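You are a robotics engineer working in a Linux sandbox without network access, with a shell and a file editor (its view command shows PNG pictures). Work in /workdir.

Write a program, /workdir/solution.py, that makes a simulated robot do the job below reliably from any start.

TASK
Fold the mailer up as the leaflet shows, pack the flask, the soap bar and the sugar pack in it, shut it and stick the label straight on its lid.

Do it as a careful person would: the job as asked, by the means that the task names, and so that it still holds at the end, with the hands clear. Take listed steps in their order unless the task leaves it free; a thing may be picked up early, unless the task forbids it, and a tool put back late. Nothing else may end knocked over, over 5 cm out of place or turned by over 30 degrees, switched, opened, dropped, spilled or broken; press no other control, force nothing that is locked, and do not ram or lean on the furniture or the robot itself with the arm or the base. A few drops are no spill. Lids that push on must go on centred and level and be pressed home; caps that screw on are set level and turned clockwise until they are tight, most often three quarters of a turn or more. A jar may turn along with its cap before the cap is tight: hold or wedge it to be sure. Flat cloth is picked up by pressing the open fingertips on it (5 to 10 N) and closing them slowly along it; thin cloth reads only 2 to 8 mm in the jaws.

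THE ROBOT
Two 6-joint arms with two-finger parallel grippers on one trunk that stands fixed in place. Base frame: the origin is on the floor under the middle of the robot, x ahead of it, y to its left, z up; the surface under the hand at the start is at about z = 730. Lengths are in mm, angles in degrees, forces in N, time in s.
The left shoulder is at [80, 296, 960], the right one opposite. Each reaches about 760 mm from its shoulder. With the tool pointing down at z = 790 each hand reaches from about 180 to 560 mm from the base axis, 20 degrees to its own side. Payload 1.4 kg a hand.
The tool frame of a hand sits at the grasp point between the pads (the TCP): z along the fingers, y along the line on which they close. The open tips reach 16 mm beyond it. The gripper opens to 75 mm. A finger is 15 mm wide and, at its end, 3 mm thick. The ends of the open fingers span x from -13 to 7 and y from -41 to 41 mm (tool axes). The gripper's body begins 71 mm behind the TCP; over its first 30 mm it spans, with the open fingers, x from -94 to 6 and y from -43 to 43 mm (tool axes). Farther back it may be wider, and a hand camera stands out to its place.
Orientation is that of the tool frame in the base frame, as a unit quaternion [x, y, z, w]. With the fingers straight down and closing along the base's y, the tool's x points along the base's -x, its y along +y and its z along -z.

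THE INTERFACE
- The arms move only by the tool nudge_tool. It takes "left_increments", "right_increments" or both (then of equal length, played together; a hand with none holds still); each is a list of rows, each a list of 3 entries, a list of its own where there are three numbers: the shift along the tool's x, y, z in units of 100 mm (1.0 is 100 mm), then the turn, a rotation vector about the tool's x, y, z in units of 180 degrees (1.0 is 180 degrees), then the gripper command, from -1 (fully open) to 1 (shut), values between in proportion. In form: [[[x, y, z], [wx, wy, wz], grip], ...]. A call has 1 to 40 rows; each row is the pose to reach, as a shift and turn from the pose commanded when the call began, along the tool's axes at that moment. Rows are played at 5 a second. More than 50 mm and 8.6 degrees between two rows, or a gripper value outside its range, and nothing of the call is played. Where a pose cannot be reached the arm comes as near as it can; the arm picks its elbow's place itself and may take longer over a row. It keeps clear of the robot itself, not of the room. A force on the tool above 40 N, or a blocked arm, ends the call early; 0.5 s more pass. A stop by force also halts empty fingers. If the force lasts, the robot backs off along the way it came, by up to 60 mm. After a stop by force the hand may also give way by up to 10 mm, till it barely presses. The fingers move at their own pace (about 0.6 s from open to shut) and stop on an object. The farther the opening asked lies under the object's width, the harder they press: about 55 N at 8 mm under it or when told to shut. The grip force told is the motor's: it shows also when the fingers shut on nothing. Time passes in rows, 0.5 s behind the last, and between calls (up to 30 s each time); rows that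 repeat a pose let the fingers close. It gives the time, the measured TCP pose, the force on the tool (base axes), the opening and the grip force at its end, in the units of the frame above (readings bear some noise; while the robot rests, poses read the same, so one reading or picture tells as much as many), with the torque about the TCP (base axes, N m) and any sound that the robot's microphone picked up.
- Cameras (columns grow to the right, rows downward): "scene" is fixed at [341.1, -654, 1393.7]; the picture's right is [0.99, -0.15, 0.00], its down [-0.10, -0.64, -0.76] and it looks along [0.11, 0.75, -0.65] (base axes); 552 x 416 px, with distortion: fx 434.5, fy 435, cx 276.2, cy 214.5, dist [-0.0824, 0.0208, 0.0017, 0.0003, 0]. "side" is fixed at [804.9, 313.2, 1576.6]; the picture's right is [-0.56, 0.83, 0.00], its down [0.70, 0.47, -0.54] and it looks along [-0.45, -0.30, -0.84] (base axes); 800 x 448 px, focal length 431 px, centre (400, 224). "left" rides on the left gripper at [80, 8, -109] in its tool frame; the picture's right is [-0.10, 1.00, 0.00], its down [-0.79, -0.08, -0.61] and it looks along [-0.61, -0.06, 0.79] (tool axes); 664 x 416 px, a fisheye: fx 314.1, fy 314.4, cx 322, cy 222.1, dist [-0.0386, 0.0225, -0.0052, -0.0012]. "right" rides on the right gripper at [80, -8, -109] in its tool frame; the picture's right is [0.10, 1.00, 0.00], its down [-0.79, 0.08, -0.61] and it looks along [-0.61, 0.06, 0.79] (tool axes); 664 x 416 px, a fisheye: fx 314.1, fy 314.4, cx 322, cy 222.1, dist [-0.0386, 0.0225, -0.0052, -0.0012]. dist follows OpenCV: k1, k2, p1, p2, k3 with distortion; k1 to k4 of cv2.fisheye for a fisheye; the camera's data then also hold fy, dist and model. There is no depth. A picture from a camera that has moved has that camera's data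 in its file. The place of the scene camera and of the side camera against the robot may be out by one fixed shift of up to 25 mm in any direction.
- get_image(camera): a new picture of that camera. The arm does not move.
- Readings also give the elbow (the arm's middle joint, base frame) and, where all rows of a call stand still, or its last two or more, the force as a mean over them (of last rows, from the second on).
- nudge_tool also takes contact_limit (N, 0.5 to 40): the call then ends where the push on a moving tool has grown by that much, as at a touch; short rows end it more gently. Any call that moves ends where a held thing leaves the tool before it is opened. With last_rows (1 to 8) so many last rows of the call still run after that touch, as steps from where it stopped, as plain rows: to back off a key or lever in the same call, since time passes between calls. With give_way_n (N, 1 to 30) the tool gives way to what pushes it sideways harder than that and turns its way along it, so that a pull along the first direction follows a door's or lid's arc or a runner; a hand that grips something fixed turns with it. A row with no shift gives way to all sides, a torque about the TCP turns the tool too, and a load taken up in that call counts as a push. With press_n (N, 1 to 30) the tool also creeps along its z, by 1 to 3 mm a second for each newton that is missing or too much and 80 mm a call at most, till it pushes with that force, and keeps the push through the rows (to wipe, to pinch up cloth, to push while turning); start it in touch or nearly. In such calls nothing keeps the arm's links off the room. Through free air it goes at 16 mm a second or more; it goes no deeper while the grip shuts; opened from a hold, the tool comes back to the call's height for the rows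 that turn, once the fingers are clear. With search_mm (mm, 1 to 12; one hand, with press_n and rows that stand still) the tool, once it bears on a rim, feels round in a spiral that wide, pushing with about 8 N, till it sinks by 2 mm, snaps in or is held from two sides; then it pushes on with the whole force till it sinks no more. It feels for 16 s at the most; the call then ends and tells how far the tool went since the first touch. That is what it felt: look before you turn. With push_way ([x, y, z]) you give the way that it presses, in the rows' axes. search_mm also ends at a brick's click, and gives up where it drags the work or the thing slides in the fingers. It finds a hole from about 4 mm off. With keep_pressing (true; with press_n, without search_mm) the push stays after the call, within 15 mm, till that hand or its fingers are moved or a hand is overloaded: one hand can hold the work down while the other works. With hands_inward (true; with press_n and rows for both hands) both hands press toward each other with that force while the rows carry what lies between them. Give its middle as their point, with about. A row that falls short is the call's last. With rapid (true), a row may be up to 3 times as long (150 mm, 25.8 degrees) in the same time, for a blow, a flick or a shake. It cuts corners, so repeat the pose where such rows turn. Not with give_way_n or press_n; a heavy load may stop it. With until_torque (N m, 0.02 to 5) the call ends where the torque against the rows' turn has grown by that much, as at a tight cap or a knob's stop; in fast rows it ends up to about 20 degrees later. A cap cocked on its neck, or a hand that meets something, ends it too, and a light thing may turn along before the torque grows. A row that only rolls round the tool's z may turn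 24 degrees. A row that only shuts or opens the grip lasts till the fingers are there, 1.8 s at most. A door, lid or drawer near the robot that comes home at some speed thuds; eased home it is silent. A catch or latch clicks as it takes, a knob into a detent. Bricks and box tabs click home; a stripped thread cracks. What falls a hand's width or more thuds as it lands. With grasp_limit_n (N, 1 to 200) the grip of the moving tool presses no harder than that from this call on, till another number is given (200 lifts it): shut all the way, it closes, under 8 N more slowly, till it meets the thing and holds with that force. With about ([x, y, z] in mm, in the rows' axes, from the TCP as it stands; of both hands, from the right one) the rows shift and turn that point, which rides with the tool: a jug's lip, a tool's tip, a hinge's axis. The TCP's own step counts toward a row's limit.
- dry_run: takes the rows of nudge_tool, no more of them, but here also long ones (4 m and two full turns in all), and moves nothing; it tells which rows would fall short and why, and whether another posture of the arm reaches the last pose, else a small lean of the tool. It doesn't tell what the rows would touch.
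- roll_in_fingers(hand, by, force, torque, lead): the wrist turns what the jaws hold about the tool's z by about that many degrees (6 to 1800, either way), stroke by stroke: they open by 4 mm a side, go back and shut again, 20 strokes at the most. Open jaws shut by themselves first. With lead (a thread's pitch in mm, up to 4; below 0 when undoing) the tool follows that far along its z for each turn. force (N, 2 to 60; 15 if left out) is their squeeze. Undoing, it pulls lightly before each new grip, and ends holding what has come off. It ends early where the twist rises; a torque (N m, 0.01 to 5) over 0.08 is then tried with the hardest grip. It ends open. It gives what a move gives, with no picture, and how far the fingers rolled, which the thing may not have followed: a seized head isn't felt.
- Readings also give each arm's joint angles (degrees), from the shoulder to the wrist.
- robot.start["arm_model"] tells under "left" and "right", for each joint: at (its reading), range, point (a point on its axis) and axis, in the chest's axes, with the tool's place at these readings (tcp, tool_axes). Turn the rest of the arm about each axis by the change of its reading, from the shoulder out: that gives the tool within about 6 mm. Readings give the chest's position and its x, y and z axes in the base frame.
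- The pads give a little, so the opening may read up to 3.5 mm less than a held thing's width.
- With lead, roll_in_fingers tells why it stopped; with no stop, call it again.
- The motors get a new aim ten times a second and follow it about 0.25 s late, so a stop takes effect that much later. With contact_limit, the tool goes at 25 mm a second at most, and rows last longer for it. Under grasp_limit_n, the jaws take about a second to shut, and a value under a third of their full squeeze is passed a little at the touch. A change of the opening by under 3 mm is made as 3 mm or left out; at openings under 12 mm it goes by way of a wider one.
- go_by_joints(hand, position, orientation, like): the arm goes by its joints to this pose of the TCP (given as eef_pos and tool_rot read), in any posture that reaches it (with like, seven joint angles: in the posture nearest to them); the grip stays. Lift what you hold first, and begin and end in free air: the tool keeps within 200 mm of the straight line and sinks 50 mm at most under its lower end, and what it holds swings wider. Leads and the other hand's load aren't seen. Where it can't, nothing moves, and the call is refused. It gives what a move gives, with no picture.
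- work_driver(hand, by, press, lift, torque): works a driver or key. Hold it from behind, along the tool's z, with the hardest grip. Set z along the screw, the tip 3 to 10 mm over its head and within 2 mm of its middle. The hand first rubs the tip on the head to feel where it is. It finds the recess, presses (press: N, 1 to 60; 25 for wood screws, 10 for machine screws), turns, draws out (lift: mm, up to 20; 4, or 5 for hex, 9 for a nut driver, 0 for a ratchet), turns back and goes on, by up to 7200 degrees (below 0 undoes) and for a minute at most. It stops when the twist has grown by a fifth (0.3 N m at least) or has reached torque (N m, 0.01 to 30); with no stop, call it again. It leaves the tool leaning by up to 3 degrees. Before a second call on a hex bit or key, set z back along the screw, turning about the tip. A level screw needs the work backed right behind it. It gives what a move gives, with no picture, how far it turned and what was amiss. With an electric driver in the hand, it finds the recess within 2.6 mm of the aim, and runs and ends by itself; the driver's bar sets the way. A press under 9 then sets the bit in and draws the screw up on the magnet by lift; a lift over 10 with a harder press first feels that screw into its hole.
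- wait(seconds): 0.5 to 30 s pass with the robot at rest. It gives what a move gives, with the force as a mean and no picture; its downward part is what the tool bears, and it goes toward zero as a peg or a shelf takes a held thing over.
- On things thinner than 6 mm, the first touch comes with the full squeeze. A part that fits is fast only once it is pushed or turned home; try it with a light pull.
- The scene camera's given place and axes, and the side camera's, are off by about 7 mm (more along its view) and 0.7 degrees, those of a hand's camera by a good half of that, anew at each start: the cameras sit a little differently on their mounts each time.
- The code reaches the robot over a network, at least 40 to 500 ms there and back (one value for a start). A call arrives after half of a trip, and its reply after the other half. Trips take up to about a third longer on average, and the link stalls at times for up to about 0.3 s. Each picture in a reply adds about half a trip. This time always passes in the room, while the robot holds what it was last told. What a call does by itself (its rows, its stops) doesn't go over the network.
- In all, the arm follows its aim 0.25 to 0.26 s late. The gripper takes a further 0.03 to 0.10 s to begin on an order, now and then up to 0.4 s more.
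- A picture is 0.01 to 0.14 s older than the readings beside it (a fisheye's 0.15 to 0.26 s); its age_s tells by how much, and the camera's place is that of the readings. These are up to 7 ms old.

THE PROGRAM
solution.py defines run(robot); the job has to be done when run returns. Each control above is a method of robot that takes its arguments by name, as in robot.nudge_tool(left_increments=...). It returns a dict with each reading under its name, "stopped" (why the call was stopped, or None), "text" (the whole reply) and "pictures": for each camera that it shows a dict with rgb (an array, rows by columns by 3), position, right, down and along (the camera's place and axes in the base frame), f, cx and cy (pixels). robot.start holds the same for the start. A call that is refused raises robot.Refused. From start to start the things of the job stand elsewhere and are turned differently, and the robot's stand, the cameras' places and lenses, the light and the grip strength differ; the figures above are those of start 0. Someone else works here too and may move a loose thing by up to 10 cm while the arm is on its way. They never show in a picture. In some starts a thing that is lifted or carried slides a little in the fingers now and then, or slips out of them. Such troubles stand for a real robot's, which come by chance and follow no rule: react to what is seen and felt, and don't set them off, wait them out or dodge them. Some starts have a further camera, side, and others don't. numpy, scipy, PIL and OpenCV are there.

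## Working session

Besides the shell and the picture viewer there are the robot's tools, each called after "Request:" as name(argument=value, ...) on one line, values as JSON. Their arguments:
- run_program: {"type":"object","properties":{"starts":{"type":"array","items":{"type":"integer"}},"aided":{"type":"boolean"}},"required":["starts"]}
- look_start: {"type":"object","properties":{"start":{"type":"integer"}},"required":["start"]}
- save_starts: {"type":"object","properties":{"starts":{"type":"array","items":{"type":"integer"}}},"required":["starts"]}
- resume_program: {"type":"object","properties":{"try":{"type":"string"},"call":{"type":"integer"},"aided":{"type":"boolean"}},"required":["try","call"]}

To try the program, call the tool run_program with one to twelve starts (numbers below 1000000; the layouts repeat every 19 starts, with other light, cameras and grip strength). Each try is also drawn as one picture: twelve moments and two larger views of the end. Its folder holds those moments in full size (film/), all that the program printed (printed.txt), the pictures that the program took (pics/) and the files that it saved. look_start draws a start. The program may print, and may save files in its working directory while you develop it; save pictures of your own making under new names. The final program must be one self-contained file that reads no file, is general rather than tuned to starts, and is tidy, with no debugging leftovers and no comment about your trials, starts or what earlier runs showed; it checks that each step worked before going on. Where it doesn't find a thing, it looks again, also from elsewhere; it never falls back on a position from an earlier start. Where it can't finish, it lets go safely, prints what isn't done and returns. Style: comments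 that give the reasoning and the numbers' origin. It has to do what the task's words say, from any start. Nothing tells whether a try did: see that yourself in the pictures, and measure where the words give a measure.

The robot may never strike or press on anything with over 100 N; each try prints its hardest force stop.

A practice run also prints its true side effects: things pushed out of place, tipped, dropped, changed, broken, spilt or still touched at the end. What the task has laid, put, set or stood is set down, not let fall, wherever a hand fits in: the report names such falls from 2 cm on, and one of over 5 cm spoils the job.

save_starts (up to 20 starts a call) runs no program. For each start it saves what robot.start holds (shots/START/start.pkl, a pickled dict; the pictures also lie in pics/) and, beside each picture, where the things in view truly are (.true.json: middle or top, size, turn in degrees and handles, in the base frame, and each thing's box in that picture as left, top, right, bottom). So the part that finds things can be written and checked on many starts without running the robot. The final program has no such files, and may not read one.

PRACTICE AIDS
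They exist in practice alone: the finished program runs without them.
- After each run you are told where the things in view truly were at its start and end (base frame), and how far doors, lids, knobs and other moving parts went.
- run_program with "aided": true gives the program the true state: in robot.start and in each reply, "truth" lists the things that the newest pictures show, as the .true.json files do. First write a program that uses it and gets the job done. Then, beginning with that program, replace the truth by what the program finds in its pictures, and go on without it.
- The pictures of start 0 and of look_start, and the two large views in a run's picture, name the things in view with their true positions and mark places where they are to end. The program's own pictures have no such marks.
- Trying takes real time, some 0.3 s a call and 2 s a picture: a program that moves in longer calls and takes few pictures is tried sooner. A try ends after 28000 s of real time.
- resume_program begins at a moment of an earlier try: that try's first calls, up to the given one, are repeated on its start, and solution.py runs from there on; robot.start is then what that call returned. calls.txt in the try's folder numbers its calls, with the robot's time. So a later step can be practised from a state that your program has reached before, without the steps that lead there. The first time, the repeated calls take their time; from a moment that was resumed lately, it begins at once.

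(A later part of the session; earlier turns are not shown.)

```bash
cd /workdir && cat src/fold.py
```

```text
# ---------------------------------------------------------------- folding

SIDES = {'left': -1, 'right': 1}        # the sign of the mailer's X
# A side's angles (outer wall, top strip, inner wall, front ear, back ear) when it is rolled, and when it has sprung open again.
ROLLED = (89.6, 80.4, 98.9, 89.5, 89.5)
SPRUNG = (52, 48, 66, 99, 92)


def side_angles(side, angles):
    return dict(zip([f'{side} {part}' for part in ('outer', 'top', 'inner', 'front ear', 'back ear')], angles))


def sprung(peak):
    """The angle at which a crease comes to rest after it has been folded this far (measured on this card)."""
    return max(0.62 * (peak - 14), 0)


class Folder(Bot):
    """The steps that fold the blank."""

    def at(self, p, R, point=TIP):
        """The hand's pose with this point of the tool at p; p and R are in the mailer's frame."""
        return self.tracker.M @ pose(p, R) @ pose(-np.asarray(point, float))

    def dwell(self):
        """A crease takes its full set in about ten seconds."""
        self.read(self.robot.wait(seconds=12))

    def against(self, name, angles, spot, R):
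        """The pose in which the shut fingers just touch a panel's outer face, their tips at this spot of it."""
        P = panel_poses(self.tracker.M, {**self.tracker.angles, **angles})[name]
        T = pose(apply(P, [*spot, 0]), self.tracker.M[:3, :3] @ R) @ pose(-TIP)
        points = apply(inv(P) @ T, both(FINGER, 0))
        return pose(-points[inside(PANELS[name].outline, points), 2].max() * P[:3, 2]) @ T

    # ------------------------------------------------------------ one hand folds a panel that lies on the table

    def prise_pose(self, name, along, way, pitch, behind, tilt, opening, height=2):
        """The inner fingertip on the parent panel, `behind` the crease, with the hand tilted about it."""
        panel = PANELS[name]
        R = upright(np.degrees(np.arctan2(*way * panel.axis[1::-1])), pitch, way * tilt)
        tip = [5 if pitch else 0, -np.sign(R[:, 1] @ panel.out) * opening / 2, 16]
        return self.at(panel.at * [1, 1, 0] - behind * panel.out + along * panel.axis + height * UP, R, tip), tip

    def prise_plan(self, name, peak, tilt, tighter=0):
        """Where the inner finger stands, and the steps of one pass: tilt, jaw opening there, and how much less is asked."""
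        panel, rest = PANELS[name], max(self.tracker.angles[name], 0)
        length = ((panel.outline - panel.at[:2]) @ panel.out[:2]).max()
        # The jaws open 75 mm; 5 mm are left beside the edge. The panel stops where its edge meets the inner pad.
        behind = max(min(70 - length * cos(rest), length * cos(180 - peak + tilt) / cos(tilt) + 3), 7)
        peak = min(peak, 180 + tilt - np.degrees(np.arccos(behind * cos(tilt) / length)))
        shut = (CARD + behind * sin(peak)) / sin(180 - peak + tilt)
        edge, high = behind + length * cos(rest), length * sin(rest)
        # Under about 36 degrees to the jaws' line the edge sticks to the pad and is lifted by the tilt alone;
        # beyond that it slides up the pad as the jaws close.
        if rest > 36:
            # The tilt comes before the closing: near the crease the outer tip would need so much force that the inner one slid.
            wide = behind * cos(tilt) + np.sqrt(max((0.7 * length) ** 2 - (behind * sin(tilt)) ** 2, 0))
            steps = [(0, min(edge, behind + 14), 0), (tilt, wide, 0), (tilt, shut, 0)]
        else:
            rise = min(high + behind * sin(tilt), length)
            slant = np.degrees(np.arcsin(rise / length))
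            # The squeeze makes the inner finger slide. It must not get past the crease, or the whole blank is lifted.
            squeeze = 18 if rest > 12 else behind - 1 + tighter
            steps = [(0 if rest > 8 else -3, edge, min(squeeze, 18)), (tilt, behind * cos(tilt) + length * cos(slant) - 2, min(squeeze, 14))]
            if slant > 38 and peak > tilt + slant:
                steps.append((tilt, shut, 0))
            else:
                peak = tilt + slant
        return behind, steps, peak

    # Tilt and pitch of the hand, and the best rating that they get: with less of either it takes more passes.
    PRISES = {(45, 30): 1, (38, 30): 0.45, (38, 15): 0.35, (30, 30): 0.3, (30, 15): 0.2, (30, 0): 0.1}

    def prise_options(self, name):
        middle = (PANELS[name].outline @ PANELS[name].axis[:2]).mean()
        alongs = {'front': (55, -55, 85, -85, 28, -28), 'left inner': (0, 8, -8), 'right inner': (0, 8, -8)}
        return [(hand, along, way, pitch, tilt) for tilt, pitch in self.PRISES
                for hand in (HANDS[::-1] if 'right' in name else HANDS)
                for along in alongs.get(name, [np.sign(middle) * 86]) for way in (1, -1)]

    def rate_prise(self, name, peak, card, hand, along, way, pitch, tilt):
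        worth = self.PRISES[tilt, pitch]
        if worth <= self.to_beat:
            return worth
        behind, steps, _ = self.prise_plan(name, peak, tilt)
        keys = []
        for angle, width, height in ((0, 75, 2), (*steps[-1][:2], 2), (0, 75, 80)):
            T, tip = self.prise_pose(name, along, way, pitch, behind, angle, width, height)
            keys.append((T, width, tip if height == 2 else None))
        return min(worth, self.rate(hand, keys, cards=[card] * 3))

    def prise(self, name, peak, tighter=0, outwards=0):
        """One pass: press the parent panel with one fingertip and bring the panel up with the other finger."""
        card = self.card({name: 0})
        hand, along, way, pitch, tilt = self.choose(
            self.prise_options(name), lambda *option: self.rate_prise(name, peak, card, *option), f'the {name} panel')
        behind, steps, peak = self.prise_plan(name, peak, tilt, tighter)
        press = PRESS * (1.4 if name == 'front' and self.tracker.angles[name] < 12 else 1)      # a long crease, not yet broken

        def place(*state):
            return self.prise_pose(name, along, way, pitch, behind - outwards, *state)

        self.park(other(hand))
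        self.approach(hand, lambda: place(0, 75, 80)[0], 75)
        T, tip = place(steps[0][0], 75)
        self.creep(hand, T, 36 * UP)
        self.go(hand, T, push=press, point=tip)
        for k, (angle, width, squeeze) in enumerate(steps):
            T, tip = place(angle, width)
            self.go(hand, T, opening=[width - squeeze], push=press, point=tip, grasp_limit_n=14,
                    speed=10 if squeeze and k else 5, hold=1 if k else 5)
        self.dwell()
        T, tip = place(tilt / 2, 75)
        self.go(hand, place(tilt, max(width, 50))[0], T, opening=[max(width, 50), 75], push=PRESS / 2, point=tip, speed=8, hold=0)
        self.go(hand, place(10, 75, 10)[0], place(0, 75, 80)[0])
        self.look(hand, moved=8, changed={name: sprung(peak)})

    def fold_flat(self, name, least, peak):
        """Fold a panel, pass by pass, till it stays at the least angle or more. After a pass in vain
        the jaws close further or less far, and the fingers stand further out or in (mm)."""
        variants = [(0, 0), (3, 2), (-2, 0), (5, -3), (1, 4), (12, 0)]
        for _ in range(12):
            before = self.tracker.angles[name]
            if before >= least:
                return
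            self.prise(name, peak, *variants[0])
            if self.tracker.angles[name] < max(before + 3, 5):
                variants.append(variants.pop(0))
            elif self.tracker.angles[name] > 12:
                variants.sort(key=any)
        raise Failure(f'the {name} panel does not stay up')

    # ------------------------------------------------------------ pinching a panel that stands

    def pinch_pose(self, name, spot, heading, flip, angles=None):
        """The pads on this spot of a panel, with the fingers pointing along this heading in the flat blank.
        Flip (1 or -1) picks the side of the camera."""
        P = panel_poses(self.tracker.M, {**self.tracker.angles, **(angles or {})})[name]
        y, z = np.array([0, 0, flip]), np.array([cos(heading), sin(heading), 0])
        return P @ pose([*spot, CARD / 2], np.array([np.cross(y, z), y, z]).T) @ pose([0, 0, -8])

    def pinch(self, hand, place, opening=40, force=55, back=65, aside=0, push=None):
        """Close the jaws on card at the pose that place() gives once the hand has had a look.
        For card that leans, they come in this far aside, along the mailer's X."""
        self.approach(hand, lambda: place() @ pose([0, 0, -back]), opening)
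        T = place()
        self.creep(hand, pose(aside * self.tracker.M[:3, 0]) @ T, -50 * T[:3, 2])
        if push is not None:
            self.go(hand, T, push=push / 3)
        self.go(hand, T, opening=[0], grasp_limit_n=force, speed=10, hold=4, push=push)
        self.check_hold(hand)

    def check_hold(self, hand):
        self.check(self.arms[hand].width > 1, f'the {hand} hand has no hold on the card')

    def let_go(self, hand, opening=35, back=65, up=0):
        T = self.here(hand)
        if self.arms[hand].push.any():
            self.go(hand, T)
        self.go(hand, T, opening=[opening], speed=10)
        self.go(hand, pose(up * UP) @ T @ pose([0, 0, -back]))

    def hold_front(self, holders, places, move=np.eye(4), card_then=None):
        """Hold the front wall, and by it the mailer, with one of these hands, so far towards its own end.
        The hold has to fit after the given move as well. Returns the hand."""
        def place(hand, X, pitch):
            s = SIDES[hand]
            return self.pinch_pose('front', (s * X, -104), 90 + s * pitch, -s, {'front': max(self.tracker.angles['front'], 83)})

        def rating(*option):
            T = place(*option)
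            return self.rate(option[0], [(T, 40), (T @ pose([0, 0, -65]), 40), (move @ T, 20)], cards=[card, card, card_then])

        card = self.card()
        option = self.choose([(hand, X, pitch) for pitch in (34, 26, 18) for hand in holders for X in places], rating, 'the front wall')
        self.park(other(option[0]))
        self.pinch(option[0], lambda: place(*option))
        return option[0]

    def set_front(self):
        """Turn the front wall in a pinch till its ears meet the side panels. It then stays at 82 degrees or more;
        at less, its ears would later hold the top strips up."""
        def swing(angle):
            A, B = [panel_poses(self.tracker.M, {'front': front})['front'] for front in (max(self.tracker.angles['front'], 83), angle)]
            return B @ inv(A)

        hand = self.hold_front(HANDS, (-25, 5, -55, 35), swing(145), self.card({'front': 145}))
        path = [swing(angle) @ self.here(hand) for angle in (85, 100, 115, 130, 145)]
        self.go(hand, *path, speed=8, push=-4 * UP)
        self.dwell()
        self.check_hold(hand)
        self.go(hand, *path[-2::-1], speed=8)
        self.let_go(hand)
        self.look(hand, moved=8, changed={'front': 84}, spread=2)

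    def hold_ear(self, move):
        """Hold the blank by a back ear that stands, in a way that fits after the move as well. Returns the hand."""
        card = self.card()

        def place(hand, side, slant, flip):
            s = SIDES[side]
            return self.pinch_pose(side + ' back ear', (s * 136, 86), 90 + s * (90 + slant), flip * s)

        def rating(*option):
            T = place(*option)
            return self.rate(option[0], [(A @ T @ pose([0, 0, -back]), 40) for A in (np.eye(4), move) for back in (0, 65)],
                             cards=[card, card, None, None])

        options = [(hand, side, slant, flip) for flip in (1, -1) for slant in (0, -25, 25) for side in HANDS
                   for hand in (side, other(side)) if self.tracker.angles[side + ' back ear'] > 70]
        if not options:
            raise Failure('the flat blank offers no hold')
        option = self.choose(options, rating, 'a back ear')
        self.park(other(option[0]))
        self.pinch(option[0], lambda: place(*option))
        return option[0]

    def fold_front_ear(self, side):
        """The shut fingers sweep the ear round. The wall is held, or it would tip inwards and jam the ear on the floor."""
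        name, s = side + ' front ear', SIDES[side]

        def path(bearing, pitch, lean):
            R = rot('x', -lean) @ upright(-90 + s * bearing, pitch)
            return [self.against(name, {name: angle}, (s * 136, -98), R) for angle in (-25, 0, 25, 50, 75, 100, 125, 155, 185)]

        def rating(*option):
            poses = path(*option)
            return self.rate(side, [(T, 0) for T in poses[::2] + [pose(45 * UP) @ poses[0]]], self.posture(other(side)))

        option = self.choose([(bearing, pitch, lean) for lean in (0, 10) for pitch in (30, 15) for bearing in (90, 60, 120, 30)],
                             rating, f'the {name}')
        self.approach(side, lambda: pose(45 * UP) @ path(*option)[0], 0)
        poses = path(*option)
        self.go(side, poses[0], hold=0)
        self.go(side, *poses[1:], speed=8, hold=15)
        self.go(side, *poses[-2:1:-1], pose(50 * UP) @ poses[2], speed=12)
        self.look(side, moved=3, changed={name: sprung(173)}, spread=3)

    def swing_side(self, side, opening, start, *stops):
        """Pinch a side's inner wall and lead the side through these stops: the pads' distance from the flat blank's middle,
        and the angles of outer wall, top strip and inner wall. Start gives the first one from the angles at rest.
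        Tells whether the hand has got to all of them; the card can stand up like a strut and hold it off."""
        s = SIDES[side]

        def place(pitch, X, *angles):
            return self.pinch_pose(side + ' inner', (s * X, 0), 90 + s * (90 - pitch), s, side_angles(side, angles))

        def first():
            return start(*[self.tracker.angles[name] for name in side_angles(side, range(3))])

        def rating(pitch):
            T = place(pitch, *first())
            keys = [(T @ pose([0, 0, -80]), opening), (T, opening)] + [(place(pitch, *stop), 3) for stop in stops]
            return self.rate(side, keys, self.posture(other(side)))

        pitch, = self.choose([(10,), (18,), (25,), (0,), (34,)], rating, f'the {side} side')
        self.pinch(side, lambda: place(pitch, *first()), opening, 200, 80)
        last, missed = first(), 0
        for stop in stops:
            self.go(side, *[place(pitch, *row) for row in np.linspace(last, stop, 6)[1:]], speed=8, hold=8,
                    push=-8 * UP if stop[1] < 10 else None)
            last, missed = stop, max(missed, gap(self.arms[side].true_pose(), place(pitch, *stop))[0])
            if stop[2] > 90:
                self.dwell()
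        self.let_go(side, min(opening, 44), 80)
        return missed < 25

    def raise_side(self, side):
        """Swing a side up once, so that a finger can get under it."""
        self.swing_side(side, 36, lambda *rest: (210, *rest), (210, 95, 0, 5), (210, 45, 0, 10))
        self.look(side, moved=4, changed=side_angles(side, (37, 0, 38)), spread=3, otherwise=side_angles(side, (0, 0, 65)))
< truncated lines 275-300 >
...       self.let_go(other(hand), 25, 45, 25)
            M, now = self.tracker.M, self.tracker.angles['back']
            goal = site if hand == holder else M
            self.go(hand, *[between(M, goal, t) @ inv(M) @ place(*grip, now + t * (end - now)) for t in np.linspace(0, 1, 7)[1:]],
                    speed=8, push=-2 * UP)
            self.tracker.put(goal)
            self.look('scene', moved=10, changed={'back': end - 1, name: grip[1]}, spread=1.5)

    def side_pose(self, side, Y, Z, pitch):
        """The jaws astride the box's side, with their tips at this place."""
        return self.at([SIDES[side] * 100, Y, Z], upright(-90, pitch))

    def hold_back_ear(self, side):
        """Take over the back wall by this ear. The fingertips stand on the floor and keep the box from sliding."""
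        def rating(pitch):
            T = self.side_pose(side, 16, 6, pitch)
            return self.rate(side, [(T @ pose([0, 0, -90]), 36), (T, 36)], self.posture(other(side)), [self.card()] * 2)

        pitch, = self.choose([(35,), (30,), (25,)], rating, f'the {side} back ear', -1)
        self.pinch(side, lambda: self.side_pose(side, 16, 6, pitch), 36, back=90, aside=-6 * SIDES[side], push=-10 * UP)
        self.let_go(other(side), 30, 40, 40)

    def hold_side(self, side):
        """Hold the box down by a side that is rolled."""
        def rating(*option):
            T = self.side_pose(side, *option)
            return self.rate(side, [(T @ pose([0, 0, -65]), 36), (T, 36, TIP)], cards=[self.card()] * 2)

        option = self.choose([(5, 25, 30), (-5, 25, 20), (10, 30, 35)], rating, f'the rolled {side} side')
        self.park(other(side))
        self.pinch(side, lambda: self.side_pose(side, *option), 36)

    def draw_down(self, side, Y):
        """Take an ear's end higher up and push it down to the floor, which draws its wall upright."""
        (pitch,), _ = self.best([(35,), (30,), (25,), (20,), (15,)], lambda pitch: self.rate(
            side, [(self.side_pose(side, Y, 19, pitch), 26, TIP)], self.posture(other(side)), [self.card()]))
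        self.go(side, self.arms[side].true_pose())
        self.go(side, self.here(side), self.side_pose(side, Y, 26, pitch), opening=[26, 26], speed=8)
        self.go(side, self.here(side), opening=[0], speed=10, grasp_limit_n=25, hold=4)
        self.go(side, self.side_pose(side, Y, 19, pitch), push=-16 * UP, hold=6)

    # ------------------------------------------------------------ rolling a side

    # The two fingertips' way, as distance from the box's middle and height. The leading one stays on the middle of the
    # inner wall, leads it over the ears and folds it down; the other gets under the outer wall and pushes it upright.
    # They rise a little at the end, which keeps the tabs from jamming on the floor short of their slots.
    ROLL = (((183, 59), (215, 13)), ((128, 60), (160, 14)), ((118.5, 67.5), (146, 28)), ((108, 77), (134, 40)), ((87, 85), (117, 46)),
            ((71, 82), (101, 44)), ((61, 64), (102, 34)), ((66, 37), (106, 28)), ((85, 30), (106, 29)), ((99.9, 35), (100, 35)))

    def roll_path(self, side, pitch, Y):
        s, keys = SIDES[side], []
        for lead, trail in self.ROLL:
            across = np.subtract(trail, lead)
            lean = 90 - np.degrees(np.arctan2(across[0], -across[1]))
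            X, Z = lead + across / 2
            keys.append((self.at([s * X, Y, Z], upright(-90, pitch, -s * lean)), float(np.linalg.norm(across))))
        return keys

    def roll(self, side):
        def rating(*option):
            keys = self.roll_path(side, *option)
            return self.rate(side, [keys[k] for k in (1, 5, 7, 9)], self.posture(other(side)), [None] * 2 + [self.card({side + ' outer': 90})] * 2)

        option = self.choose([(30, -5), (20, -20), (35, 5)], rating, f'the {side} side', -1)
        self.approach(side, lambda: self.roll_path(side, *option)[0][0] @ pose([0, 0, -25]), 75)
        for T, opening in self.roll_path(side, *option):
            self.go(side, T, opening=[opening], speed=6, grasp_limit_n=200, hold=2 if opening > 5 else 5)
        for lower in (10, 18):
            if self.arms[side].width > 11.5:
                self.go(side, pose(-lower * UP) @ T, pose((12 - lower) * UP) @ T, opening=[26, 0], speed=4, hold=5)
        self.check(7.5 < self.arms[side].width < 18, f'the {side} inner wall has not come down')     # three layers of card
        self.tracker.loosen(2, side_angles(side, ROLLED), 1)

    def press_tabs(self, side, forces, clicks):
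        """Push down, harder step by step, till so many tabs have clicked."""
        T = self.here(side)
        try:
            for force in forces:
                if self.clicks < clicks:
                    self.go(side, T, push=-force * UP, hold=5)
            self.go(side, self.arms[side].true_pose())
        except Stopped:     # the arm can push no harder in this posture
            self.anchor(side)

    def seat(self, side, clicks):
        """Hold a rolled side just so loosely that the card can slide, and drag its tabs down."""
        self.go(side, self.here(side), opening=0, grasp_limit_n=13, hold=5)
        self.press_tabs(side, (8, 14, 19, 24), clicks)

    def press_home(self, side, X, clicks):
        """Press on a rolled side's ridge with the shut fingers, so far from the box's middle."""
        def place(lean, bearing, Z=66):
            return self.at([SIDES[side] * X, -4, Z], rot('x', lean) @ upright(bearing))

        def rating(*option):
            return self.rate(side, [(place(*option), 0, TIP), (place(*option, 110), 0)], self.posture(other(side)), [self.card()] * 2)

        option = self.choose([(lean, bearing + turn) for turn in (0, 30, -30) for lean in (8, 15, -8, -15) for bearing in (0, 180)],
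                             rating, f'the {side} ridge')
        self.approach(side, lambda: place(*option, 110), 0)
        self.creep(side, place(*option), 36 * UP)
        self.press_tabs(side, (8, 12, 16, 20, 25), clicks)
        self.go(side, place(*option, 110))

    def close_side(self, side, clicks):
        """Roll a side while the other hand holds the box, till so many tabs have clicked. An ear whose wall leans out by over
        6 degrees holds the top strip up; a holder that has the other side's ears then draws both walls upright."""
        def stays():
            self.look(side, moved=4, changed=side_angles(side, ROLLED), spread=1, otherwise=side_angles(side, SPRUNG))
            return self.tracker.angles[side + ' outer'] > 75

        holder = other(side)
        for _ in range(4):
            try:
                self.go(holder, self.here(holder), push=-10 * UP)
                self.roll(side)
                T = self.here(side)
                self.seat(side, clicks)
                if self.clicks < clicks and self.tracker.angles[holder + ' outer'] < 75:
                    self.go(side, self.here(side), T, T, opening=[14, 14, 0], speed=5, grasp_limit_n=30, hold=5)    # clamps the ears meanwhile
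                    for Y in (-16, 20):
                        self.draw_down(holder, Y)
                    self.seat(side, clicks)
            except Failure as trouble:
                print(f'Trouble with rolling the {side} side: {trouble}')
                self.anchor(side)
            self.let_go(side, 30, 40, 45)
            for X in (97, 93, 101):
                if self.clicks < clicks and stays():
                    self.press_home(side, X, clicks)
            if self.clicks >= clicks:
                self.tracker.fix({**side_angles(side, ROLLED), 'front': 89, 'back': 89})
                return self.park(side)
        raise Failure(f'the tabs of the {side} side do not click home')

    # ------------------------------------------------------------ the lid

    def lid_pose(self, spot, heading, flip, ahead=0):
        """As pinch_pose on the lid, but with the tips at the spot and the jaws' middle this far ahead of the card."""
        return self.pinch_pose('lid', spot, heading, flip) @ pose([0, flip * ahead, -8])

    def hold_lid(self, hand):
        """Pinch across a flat wing's crease, below the reach of the tuck flap."""
        s = SIDES[hand]

        def place(height, slope, flip):
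            return self.lid_pose((s * 74, height), 90 + s * (90 + slope), flip)

        def rating(*option):
            return self.rate(hand, [(place(*option) @ pose([0, 0, -85]), 40), (place(*option), 40)], cards=[self.card()] * 2)

        option = self.choose([(160, 25, s), (168, 25, -s), (160, 15, s), (168, 40, -s)], rating, 'the lid')
        self.park(other(hand))
        self.pinch(hand, lambda: place(*option), back=85)

    # The front fingertip's way over a flap: how far beyond the crease and ahead of the lid it is (mm),
    # and its push in these two directions (N). The creases take about 0.3 and 0.1 N m.
    TUCK = ((70, 30, 0, 0), (38, 30, 0, 0), (25, 36, 0, 0), (10, 39, -2, 0), (0, 40, -4.5, 0), (-5, 40, -5.5, 0))
    WING = ((72, -18, 0, 0), (40, -18, 0, 0), (35, 20, -1.3, 2.2), (20, 35, -2.2, 1.3), (0, 40, -2.5, 0), (-20, 35, -2.2, -1.3), (-38, 35, 0, 0))

    def fold_flap(self, hand, name, grips, way, peak=None):
        """One finger pushes a flap over and the jaws slide astride the fold; closing, they bring it to the peak angle.
        A grip is the place along the crease, and the fingers' heading and flip."""
        panel, width, depth = PANELS[name], 44, 38

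        def place(along, heading, flip, beyond, ahead, opening=width):
            slope = abs(np.tan(np.radians(heading))) if 'wing' in name else 0      # a wing is too narrow to be crossed aslant
            spot = panel.at + beyond * panel.out + (along + slope * beyond) * np.abs(panel.axis)
            return self.lid_pose(spot[:2], heading, flip, ahead - opening / 2)

        def rating(*grip):
            return self.rate(hand, [(place(*grip, *way[k][:2]), width) for k in (0, 1, -1)], self.posture(other(hand)),
                             [self.card()] * 2 + [self.card({name: 140})])

        grip = self.choose(grips, rating, f'the {name}')
        self.approach(hand, lambda: place(*grip, *way[0][:2]), width)
        lid = panel_poses(self.tracker.M, self.tracker.angles)['lid'][:3, :3]
        for beyond, ahead, outwards, forwards in way[1:]:
            self.go(hand, place(*grip, beyond, ahead), speed=6, push=lid @ (outwards * panel.out + forwards * UP))
        if peak:
            shut = CARD + depth * np.tan(np.radians(180 - peak))
            self.go(hand, place(*grip, -depth, shut - CARD / 2, shut), opening=[shut], speed=5, grasp_limit_n=200, hold=4)
        self.dwell()
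        if peak:
            self.go(hand, place(*grip, -30, 65, 75), place(*grip, 25, 65, 75), opening=[75, 75], speed=8)
        else:
            self.go(hand, place(*grip, 20, 38), place(*grip, 60, 34), speed=8)

    def turn_tuck(self, hand):
        """A push from behind would move the soft arms sooner than this long crease, so the flap is first turned in a pinch."""
        s = SIDES[hand]

        def place(pitch, angle):
            return self.pinch_pose('tuck', (s * 50, 275), -90 - s * pitch, s, {'tuck': angle})

        def rating(pitch):
            return self.rate(hand, [(place(pitch, 0) @ pose([0, 0, -65]), 40), (place(pitch, 80), 3)], self.posture(other(hand)))

        pitch, = self.choose([(55,), (45,), (35,)], rating, 'the tuck flap')
        self.pinch(hand, lambda: place(pitch, self.tracker.angles['tuck']))
        self.go(hand, *[place(pitch, angle) for angle in np.linspace(self.tracker.angles['tuck'], 80, 5)[1:]], speed=8)
        self.dwell()
        self.go(hand, place(pitch, 62), place(pitch, 46), speed=8)
        self.let_go(hand)
        self.look(hand, moved=4, changed={'tuck': 46})

    def fold_tuck(self, hand):
        s = SIDES[hand]
        self.fold_flap(hand, 'tuck', [(s * 50, -90 - s * pitch, s) for pitch in (40, 50, 60)], self.TUCK)
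        self.look(hand, moved=4, changed={'tuck': 64, 'lid': 0}, spread=4)

    def fold_wing(self, side):
        s = SIDES[side]
        self.fold_flap(side, side + ' wing', [(Y, 90 + s * (90 + slope), flip * s) for Y, slope, flip in
                                              ((170, 10, 1), (175, 20, 1), (180, 18, -1))], self.WING, 162)
        self.look(side, moved=4, changed={side + ' wing': 97, 'lid': 0}, spread=2, otherwise={side + ' wing': 12})

    # The angles of lid and tuck flap, the hand's lean towards the front, its opening, and its push to the back and upwards (N).
    NIP = ((12, 64, 0, 54, -0.7, -1), (23, 72, 0, 54, -0.3, -1.8), (24, 86, -4, 54, 1.2, -3.4), (21, 98, -8, 54, 2, -4.6),
           (18, 110, -12, 54, 2.7, -6), (18, 112, -12, 40, 2.7, -6))
    SHUT = ((20, 112, -12, 40, 0.8, -3.5), (32, 112, -2, 40, 1, -3), (45, 112, 11, 40, 1.1, -2.6), (58, 112, 24, 40, 1.2, -2.4),
            (68, 112, 32, 40, 1.2, -2.2))

    def shut(self, hand):
        """Only the tuck flap's spring keeps the lid shut, so it is folded no further than it must be to pass the front wall.
        One fingertip pushes it down, the jaws nip the fold, and so they lead it into the box."""
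        s = SIDES[hand]

        def place(pitch, lid, tuck, lean, opening):
            R = rot('x', lean) @ upright(-90 + s * 90, pitch)
            tip = [5, -np.sign(R[1, 1]) * opening / 2, 16]
            flap = panel_poses(np.eye(4), {'back': 90, 'lid': lid, 'tuck': tuck})['tuck']
            return self.at(apply(flap, [0, PANELS['tuck'].at[1] + 36, 0]), R, tip), opening, tip

        def first(pitch):
            return place(pitch, self.tracker.angles['lid'], self.tracker.angles['tuck'], 0, 54)[0]

        def rating(pitch):
            return self.rate(hand, [(pose(30 * UP) @ first(pitch), 54)] + [place(pitch, *step[:4])[:2] for step in self.SHUT[::2]])

        pitch, = self.choose([(20,), (30,), (40,), (50,)], rating, 'the lid')
        self.approach(hand, lambda: pose(30 * UP) @ first(pitch), 54)
        self.creep(hand, first(pitch), 30 * UP)
        for *state, back, up in self.NIP + self.SHUT:
            T, opening, tip = place(pitch, *state)
            self.go(hand, T, opening=[opening], speed=6, push=self.tracker.M[:3, :3] @ [0, back, up], point=tip, grasp_limit_n=200)
        for angle, lean, opening, force in ((70, 30, 60, 2.5), (73, -10, 60, 3), (90, -10, 60, 5), (90, -10, 60, 10)):
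            R = rot('x', lean) @ upright(-90 + s * 90, pitch)
            tip = [5, np.sign(R[1, 1]) * opening / 2, 16]
            lid = panel_poses(np.eye(4), {'back': 90, 'lid': angle})['lid']
            self.go(hand, self.at(apply(lid, [0, PANELS['tuck'].at[1] - 34, 0]), R, tip), opening=[opening], speed=6, push=-force * UP, point=tip)
        self.dwell()
        self.go(hand, self.here(hand))
        self.go(hand, pose(90 * UP) @ self.here(hand))
        self.look(hand, 'scene', moved=8, changed={'lid': 91, 'tuck': 88}, spread=2, otherwise={'lid': 50, 'tuck': 70})
```

```bash
cd /workdir && sed -n 274,302p src/fold.py && cat src/arm.py && cat src/shape.py
```

```text
        self.look(side, moved=4, changed=side_angles(side, (37, 0, 38)), spread=3, otherwise=side_angles(side, (0, 0, 65)))

    def break_top(self, side):
        """Break the crease of the narrow top strip, which else stays straight while the soft one beside it takes the bend,
        and the tabs miss their slots. The pads cover the inner wall, the strip and 6 mm more; the table backs the outer wall."""
        broken = self.swing_side(side, 56, lambda outer, top, inner: (168, outer, top + 0.55 * inner, 0),
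                                 (170, 3, 66, 0), (170, 4, 114, 0), (171, 62, 50, 0), (171, 35, 60, 0))
        self.look(side, moved=4, changed=side_angles(side, (25, 64, 19) if broken else (53, 7, 16)), spread=3)

    def raise_back(self, holder, site):
        """Swing the back wall up by its standing ears. A wrist turns through only half of the way, and the lid's
        weight would tip the blank if it were let go, so the hands take turns. The holder stays."""
        for hand, start, end in ((other(holder), 0, 52), (holder, 46, 89)):
            s, name = SIDES[hand], hand + ' back ear'

            def place(slant, ear, angle):
                return self.pinch_pose(name, (s * 138, 86), 90 + s * (90 + slant), s, {name: ear, 'back': angle})

            def rating(slant, ear):
                T = place(slant, ear, start)
                return self.rate(hand, [(T @ pose([0, 0, -65]), 30), (T, 30), (place(slant, ear, end), 3)],
                                 self.posture(other(hand)), [self.card(), self.card(), self.card({'back': end})])

            grip = self.choose([(start + more, ear) for ear in (90, 86) for more in (0, -5, 5, -10)], rating, f'the {name}', -1)
            self.pinch(hand, lambda: place(*grip, self.tracker.angles['back']), 36, aside=s * 45 * cos(self.tracker.angles[name]))
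            if hand == holder:
                self.let_go(other(hand), 25, 45, 25)
            M, now = self.tracker.M, self.tracker.angles['back']
            goal = site if hand == holder else M


# ---------------------------------------------------------------- the arms

# What lies between a motor reading and the true pose of hand and camera: name, number of values,
# their spread. The task gives "some millimetres and mostly 2 to 6 degrees" for their sum.
ARM_ERRORS = (('zero', 6, (1.5, 1.5, 1.5, 3, 3, 3)),     # joint zeros, degrees
              ('gain', 6, 0.7),                          # degrees per radian of travel
              ('sag', 6, (0.01, 0.05, 0.1, 0.6, 0.6, 0.01)),   # degrees per N m of gravity
              ('play', 6, 0.07),                         # degrees behind the motor, beyond 0.1
              ('foot', 6, (6, 6, 4, 0.8, 0.8, 0.01)),    # the arm's mount on the trunk
              ('links', 4, 1.2),                         # mm
              ('mount', 6, (3, 3, 4, 0.4, 0.4, 0.4)))    # the camera on the hand
STIFFNESS = np.array([80, 80, 80, 10, 10, 10])            # N m per radian, from force against lag
STRAIGHT = np.array([0, 0, 90, 0, 90, 0.0])               # upper arm upright, the rest pointing ahead
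ARM_SPREAD = np.concatenate([np.broadcast_to(s, n) for _, n, s in ARM_ERRORS])
ARM_SPLIT = np.cumsum([n for _, n, _ in ARM_ERRORS])[:-1]


class Arm:
    """Kinematics of one arm, and what it was last told and last read."""
    USED = [0, 1, 3, 4, 5, 6]       # the model's third joint is a dummy

    def __init__(self, start, hand):
        self.hand = hand
        model = start['arm_model'][hand]
        chest = np.array(start['chest position'], float)
        self.at = np.array(model['at'])[self.USED]
        self.range = np.array(model['range'])[self.USED]
        self.point = np.array(model['point'])[self.USED] + chest
        self.axis = unit(np.array(model['axis'])[self.USED])
        self.home = pose(model['tcp'] + chest, Rotation.from_matrix(np.array(model['tool_axes']).T).as_matrix())
        self.lens = inv(self.home) @ Picture(hand, start['pictures'][hand]).given
        self.errors = np.zeros(len(ARM_SPREAD))
        self.q = self.at.copy()             # motor readings
        self.told = self.at.copy()          # the command, as joint angles
        self.adrift = True                  # the command is only roughly known
        self.goal = self.at.copy()          # where the last move was meant to end
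        self.way = np.zeros(6)              # which way each joint last ran
        # How far each joint stays behind its command, running backwards and forwards (degrees).
        self.lag = np.array([[0.45, 1.55, 1.05, 0.75, 0.78, 0.7], [0.45, 1.25, 0.75, 0.75, 0.78, 0.7]])
        self.opening = self.width = 75.0
        self.squeeze = 0.0
        self.push = np.zeros(6)             # the part of the command that only makes force
        self.load = np.zeros((0, 3))        # points of what the hand carries, in the tool frame
        self.straight = self.chain(STRAIGHT)

    def chain(self, q):
        T = np.eye(4)
        points, axes = np.empty((6, 3)), np.empty((6, 3))
        for j in range(6):
            points[j] = T[:3, :3] @ self.point[j] + T[:3, 3]
            axes[j] = T[:3, :3] @ self.axis[j]
            T = T @ turn_about(self.point[j], self.axis[j], q[j] - self.at[j])
        return T @ self.home, points, axes

    def read_pose(self, q):
        """The pose that the robot itself reckons for these joint angles."""
        return self.chain(q)[0]

    def true_pose(self, q=None, way=None, errors=None):
        q = self.q if q is None else q
        way = self.way if way is None else way
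        zero, gain, sag, play, foot, links, _ = np.split(self.errors if errors is None else errors, ARM_SPLIT)
        T, p, a = self.chain(q)
        # Rough link weights (N) are enough: they only shape the sag, whose size is fitted.
        weights = np.array([0, 12, 10, 4.5, 4, 7.5])
        centres = np.array([p[0], (p[1] + p[2]) / 2, (p[2] + p[3]) / 2, p[4], p[5], apply(T, [-38, 0, -100])])
        arms = (np.cumsum((weights[:, None] * centres)[::-1], 0)[::-1] - np.cumsum(weights[::-1])[::-1, None] * p) / 1000
        torque = arms[:, 0] * a[:, 1] - arms[:, 1] * a[:, 0]
        T, p, a = self.chain(q + zero + gain * np.radians(q - self.at) + sag * torque - (0.1 + play) * way)
        T[:3, 3] += links[:3] @ unit(p[2:5] - p[1:4]) + links[3] * a[1]
        return pose(p[0]) @ twist(foot) @ pose(-p[0]) @ T

    def camera(self, q=None, way=None, errors=None):
        errors = self.errors if errors is None else errors
        return self.true_pose(q, way, errors) @ self.lens @ twist(errors[-6:])

    def give(self, q, force, point):
        """How far the command has to lie beyond q (degrees) for this point of the tool to exert this force."""
        T, p, a = self.chain(q)
        return np.degrees(np.cross(a, apply(T, point) - p) @ force / 1000 / STIFFNESS)

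    def inverse(self, T):
        """Joint angles of the faultless arm for pose T, in closed form: a turning base, three
        parallel joints, and two wrist joints whose axes cross."""
        T0, p, a = self.straight
        wrist = np.array([p[4, 0], p[4, 1], p[5, 2]])
        w = apply(T, apply(inv(T0), wrist)) - p[0]
        bearing = np.degrees(np.arctan2(w[1], w[0]))
        R = rot('z', -bearing) @ T[:3, :3] @ T0[:3, :3].T
        dip, swing = np.arctan2(-R[2, 0], R[0, 0]), np.arcsin(np.clip(R[1, 0], -1, 1))
        roll = np.arctan2(-R[1, 2], R[1, 1])
        # In the arm's plane, as complex numbers: forwards is real, upwards imaginary.
        upper, fore, last = [complex(d[0], d[2]) for d in (p[2] - p[1], p[3] - p[2], wrist - p[3])]
        to = complex(np.hypot(w[0], w[1]) - (p[1, 0] - p[0, 0]), w[2] - (p[1, 2] - p[0, 2])) - last * np.exp(-1j * dip)
        cosine = (abs(to) ** 2 - abs(upper) ** 2 - abs(fore) ** 2) / (2 * abs(upper * fore))
        bend = np.arccos(np.clip(cosine, -1, 1)) - np.clip(3 * (cosine - 1), 0, 1)      # out of reach: the elbow bends back
        elbow = bend - np.angle(upper / fore)
        shoulder = np.angle((upper + fore * np.exp(-1j * elbow)) / to)
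        q = np.degrees([np.radians(bearing) * a[0, 2], shoulder, elbow, dip - shoulder - elbow, swing * a[4, 2], roll * a[5, 0]])
        return wrap(q) + STRAIGHT

    def solve(self, T, rounds=3):
        """Motor angles that truly give pose T; they may lie beyond the joints' ranges."""
        wanted = self.inverse(T)
        q = wanted - self.errors[:6]
        for _ in range(max(rounds, int(q[2] < 50)) if self.leeway(q) > -10 else 0):      # a stretched elbow magnifies small errors
            q = q + wrap(wanted - self.inverse(self.true_pose(q, 0)))
        return q

    def leeway(self, q):
        """Degrees to the nearest joint limit, less the friction lead; the elbow is straight at 14."""
        return min((q - self.range[:, 0]).min() - 2, (self.range[:, 1] - q).min() - 2, q[2] - 24)

    def take_reading(self, reply):
        q = np.array(reply[self.hand + '_joint angles'], float)[self.USED]
        self.way = np.clip(self.way + (q - self.q) / 0.15, -1, 1)
        self.q = q
        self.width = reply[self.hand + '_grip_width']
        self.squeeze = reply[self.hand + '_grip_force']
        self.force = np.array(reply[self.hand + '_force'], float)


# ---------------------------------------------------------------- the room that an arm takes

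def lattice(corners, step):
    """Points all over the skin of the solid whose eight corners are given, as a 2 x 2 x 2 array."""
    corners = np.reshape(corners, (2, 2, 2, 3)).astype(float)
    counts = [int(np.linalg.norm(np.diff(corners, axis=k), axis=-1).max() / step) + 2 for k in range(3)]
    u, v, w = [np.c_[1 - t, t] for t in (np.linspace(0, 1, n) for n in counts)]
    points = np.einsum('ai,bj,ck,ijkd->abcd', u, v, w, corners)
    skin = np.ones(counts, bool)
    skin[1:-1, 1:-1, 1:-1] = False
    return points[skin]


def slab(a, b, step):
    """The solid between two rectangles, each given as z, x from, x to, y from, y to."""
    return lattice([[x, y, z] for z, x0, x1, y0, y1 in (a, b) for x in (x0, x1) for y in (y0, y1)], step)


def finger(step):
    """One finger with its pad at y = 0 (tool axes); measured in the hands' pictures of each other."""
    sections = ((16, -6, 6, 0, 2.5), (-2, -20, 6, 0, 5.5), (-36, -55, 7, 0, 19), (-55, -90, 7, 0, 27))
    return np.vstack([slab(a, b, step * k) for a, b, k in zip(sections, sections[1:], (1, 1.6, 2.2))])


def both(points, opening):
    return np.vstack([(points + [0, opening / 2, 0]) * [1, side, 1] for side in (-1, 1)])


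FINGER, ROUGH_FINGER = finger(2.5), finger(9)
PALM = slab((-60, -94, 6, -40, 40), (-85, -94, 6, -43, 43), 18)
PLATFORM = 164, 900         # the robot keeps its arms ahead of or above these, for its own stand
GUARD = 35                  # and it keeps them this far apart


def rod(a, b, radius):
    n = int(np.linalg.norm(np.subtract(a, b)) / max(radius * 0.7, 8)) + 2
    return np.linspace([*a, radius], [*b, radius], n)


def balls(arm, q, opening):
    """The arm as balls (x, y, z, radius), fingers first, where its motors read it to be."""
    tool, p, axes = arm.chain(q)
    eye = arm.lens[:3, 3]
    hand = np.vstack([np.pad(np.vstack([both(ROUGH_FINGER, opening), PALM, arm.load]), ((0, 0), (0, 1))),
                      rod([-44, 0, -100], [-44, 0, -170], 30), rod([-20, 0, -125], eye + [0, 0, -14], 6),
                      rod(eye + [5, 0, -7], eye + [8, 0, -11], 16)])
    hand[:, :3] = apply(tool, hand[:, :3])
    wrist = apply(tool, [-44, 0, -166])
    along = unit(p[3] - p[2])
    knuckle = p[2] + 55 * along + 50 * np.cross(along, axes[2])       # the forearm is cranked upwards
    return np.vstack([hand, rod(wrist, p[4] + unit(p[4] - wrist) * 8, 42), rod(p[4], p[3], 34),
                      rod(p[3], knuckle, 38), rod(knuckle, p[2], 42)])


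def placed(arm, q, opening, T=None):
    """The arm's balls where the motors read them, and where they truly are."""
    read = balls(arm, q, opening)
    T = arm.true_pose(q, 0) if T is None else T
    return read, np.c_[apply(T @ inv(arm.read_pose(q)), read[:, :3]), read[:, 3]]


def draw_arm(mask, picture, arm):
    """Mark the pixels in which an arm may stand."""
    T = arm.true_pose()
    for part in (*np.split(both(ROUGH_FINGER, arm.width), 2), PALM, PALM * [1, 1.25, 1.2] + [6, 0, 0]):
        uv, ok = picture.project(apply(T, part))
        if ok.any():
            hull = cv2.convexHull(np.int32(uv))
            cv2.fillPoly(mask, [hull], 1)
            cv2.polylines(mask, [hull], True, 1, 14 if picture.name == arm.hand else 6)
    links = placed(arm, arm.q, 0)[1][2 * len(ROUGH_FINGER) + len(PALM) + len(arm.load):]
    links = np.vstack([links, rod(*arm.chain(arm.q)[1][1:3], 42)])
    uv, _ = picture.project(links[:, :3])
    for centre, (*point, radius) in zip(uv, np.c_[apply(inv(picture.T), links[:, :3]), links[:, 3]]):
        if point[2] > radius:
            cv2.circle(mask, np.int32(centre).tolist(), int(picture.f[0] * radius / np.linalg.norm(point)) + 2, 1, -1)


def distance(a, b):
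    """The least gap between two sets of balls, up to 60 mm."""
    a, b = [one[np.all((one > two.min(0) - 150) & (one < two.max(0) + 150), 1)] for one, two in ((a, b), (b, a))]
    return (cdist(a[:, :3], b[:, :3]) - a[:, 3:] - b[:, 3]).min(initial=60)


class Block:
    """Something that stands on the table: a pose, and its lowest and highest corner in that frame."""

    def __init__(self, T, bounds):
        self.T, (self.low, self.high) = T, np.array(bounds, float)

    def skin(self):
        (x0, y0, z0), (x1, y1, z1) = self.low, self.high
        return slab((z0, x0, x1, y0, y1), (z1, x0, x1, y0, y1), 15)

    def distance(self, points):
        points = apply(inv(self.T), points)
        beyond = np.maximum(points - self.high, [*self.low[:2], -np.inf] - points)     # there is no room underneath
        return np.linalg.norm(np.maximum(beyond, 0), axis=-1) + np.minimum(beyond.max(-1), 0)


def make_grids(step=9):
    grids = {}
    for k, (name, panel) in enumerate(PANELS.items()):
        low, high = panel.outline.min(0), panel.outline.max(0)
        grid = np.mgrid[low[0] + 2:high[0]:step, low[1] + 2:high[1]:step].reshape(2, -1).T
        grid = np.vstack([grid[inside(panel.outline, grid)], EDGE_AT[EDGE_PANEL == k]])
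        grids[name] = np.c_[grid, np.full(len(grid), CARD / 2)]
    return grids


GRIDS = make_grids()


def card_points(M, angles, names=PANELS):
    poses = panel_poses(M, angles)
    return np.vstack([apply(poses[name], GRIDS[name]) for name in names])
```

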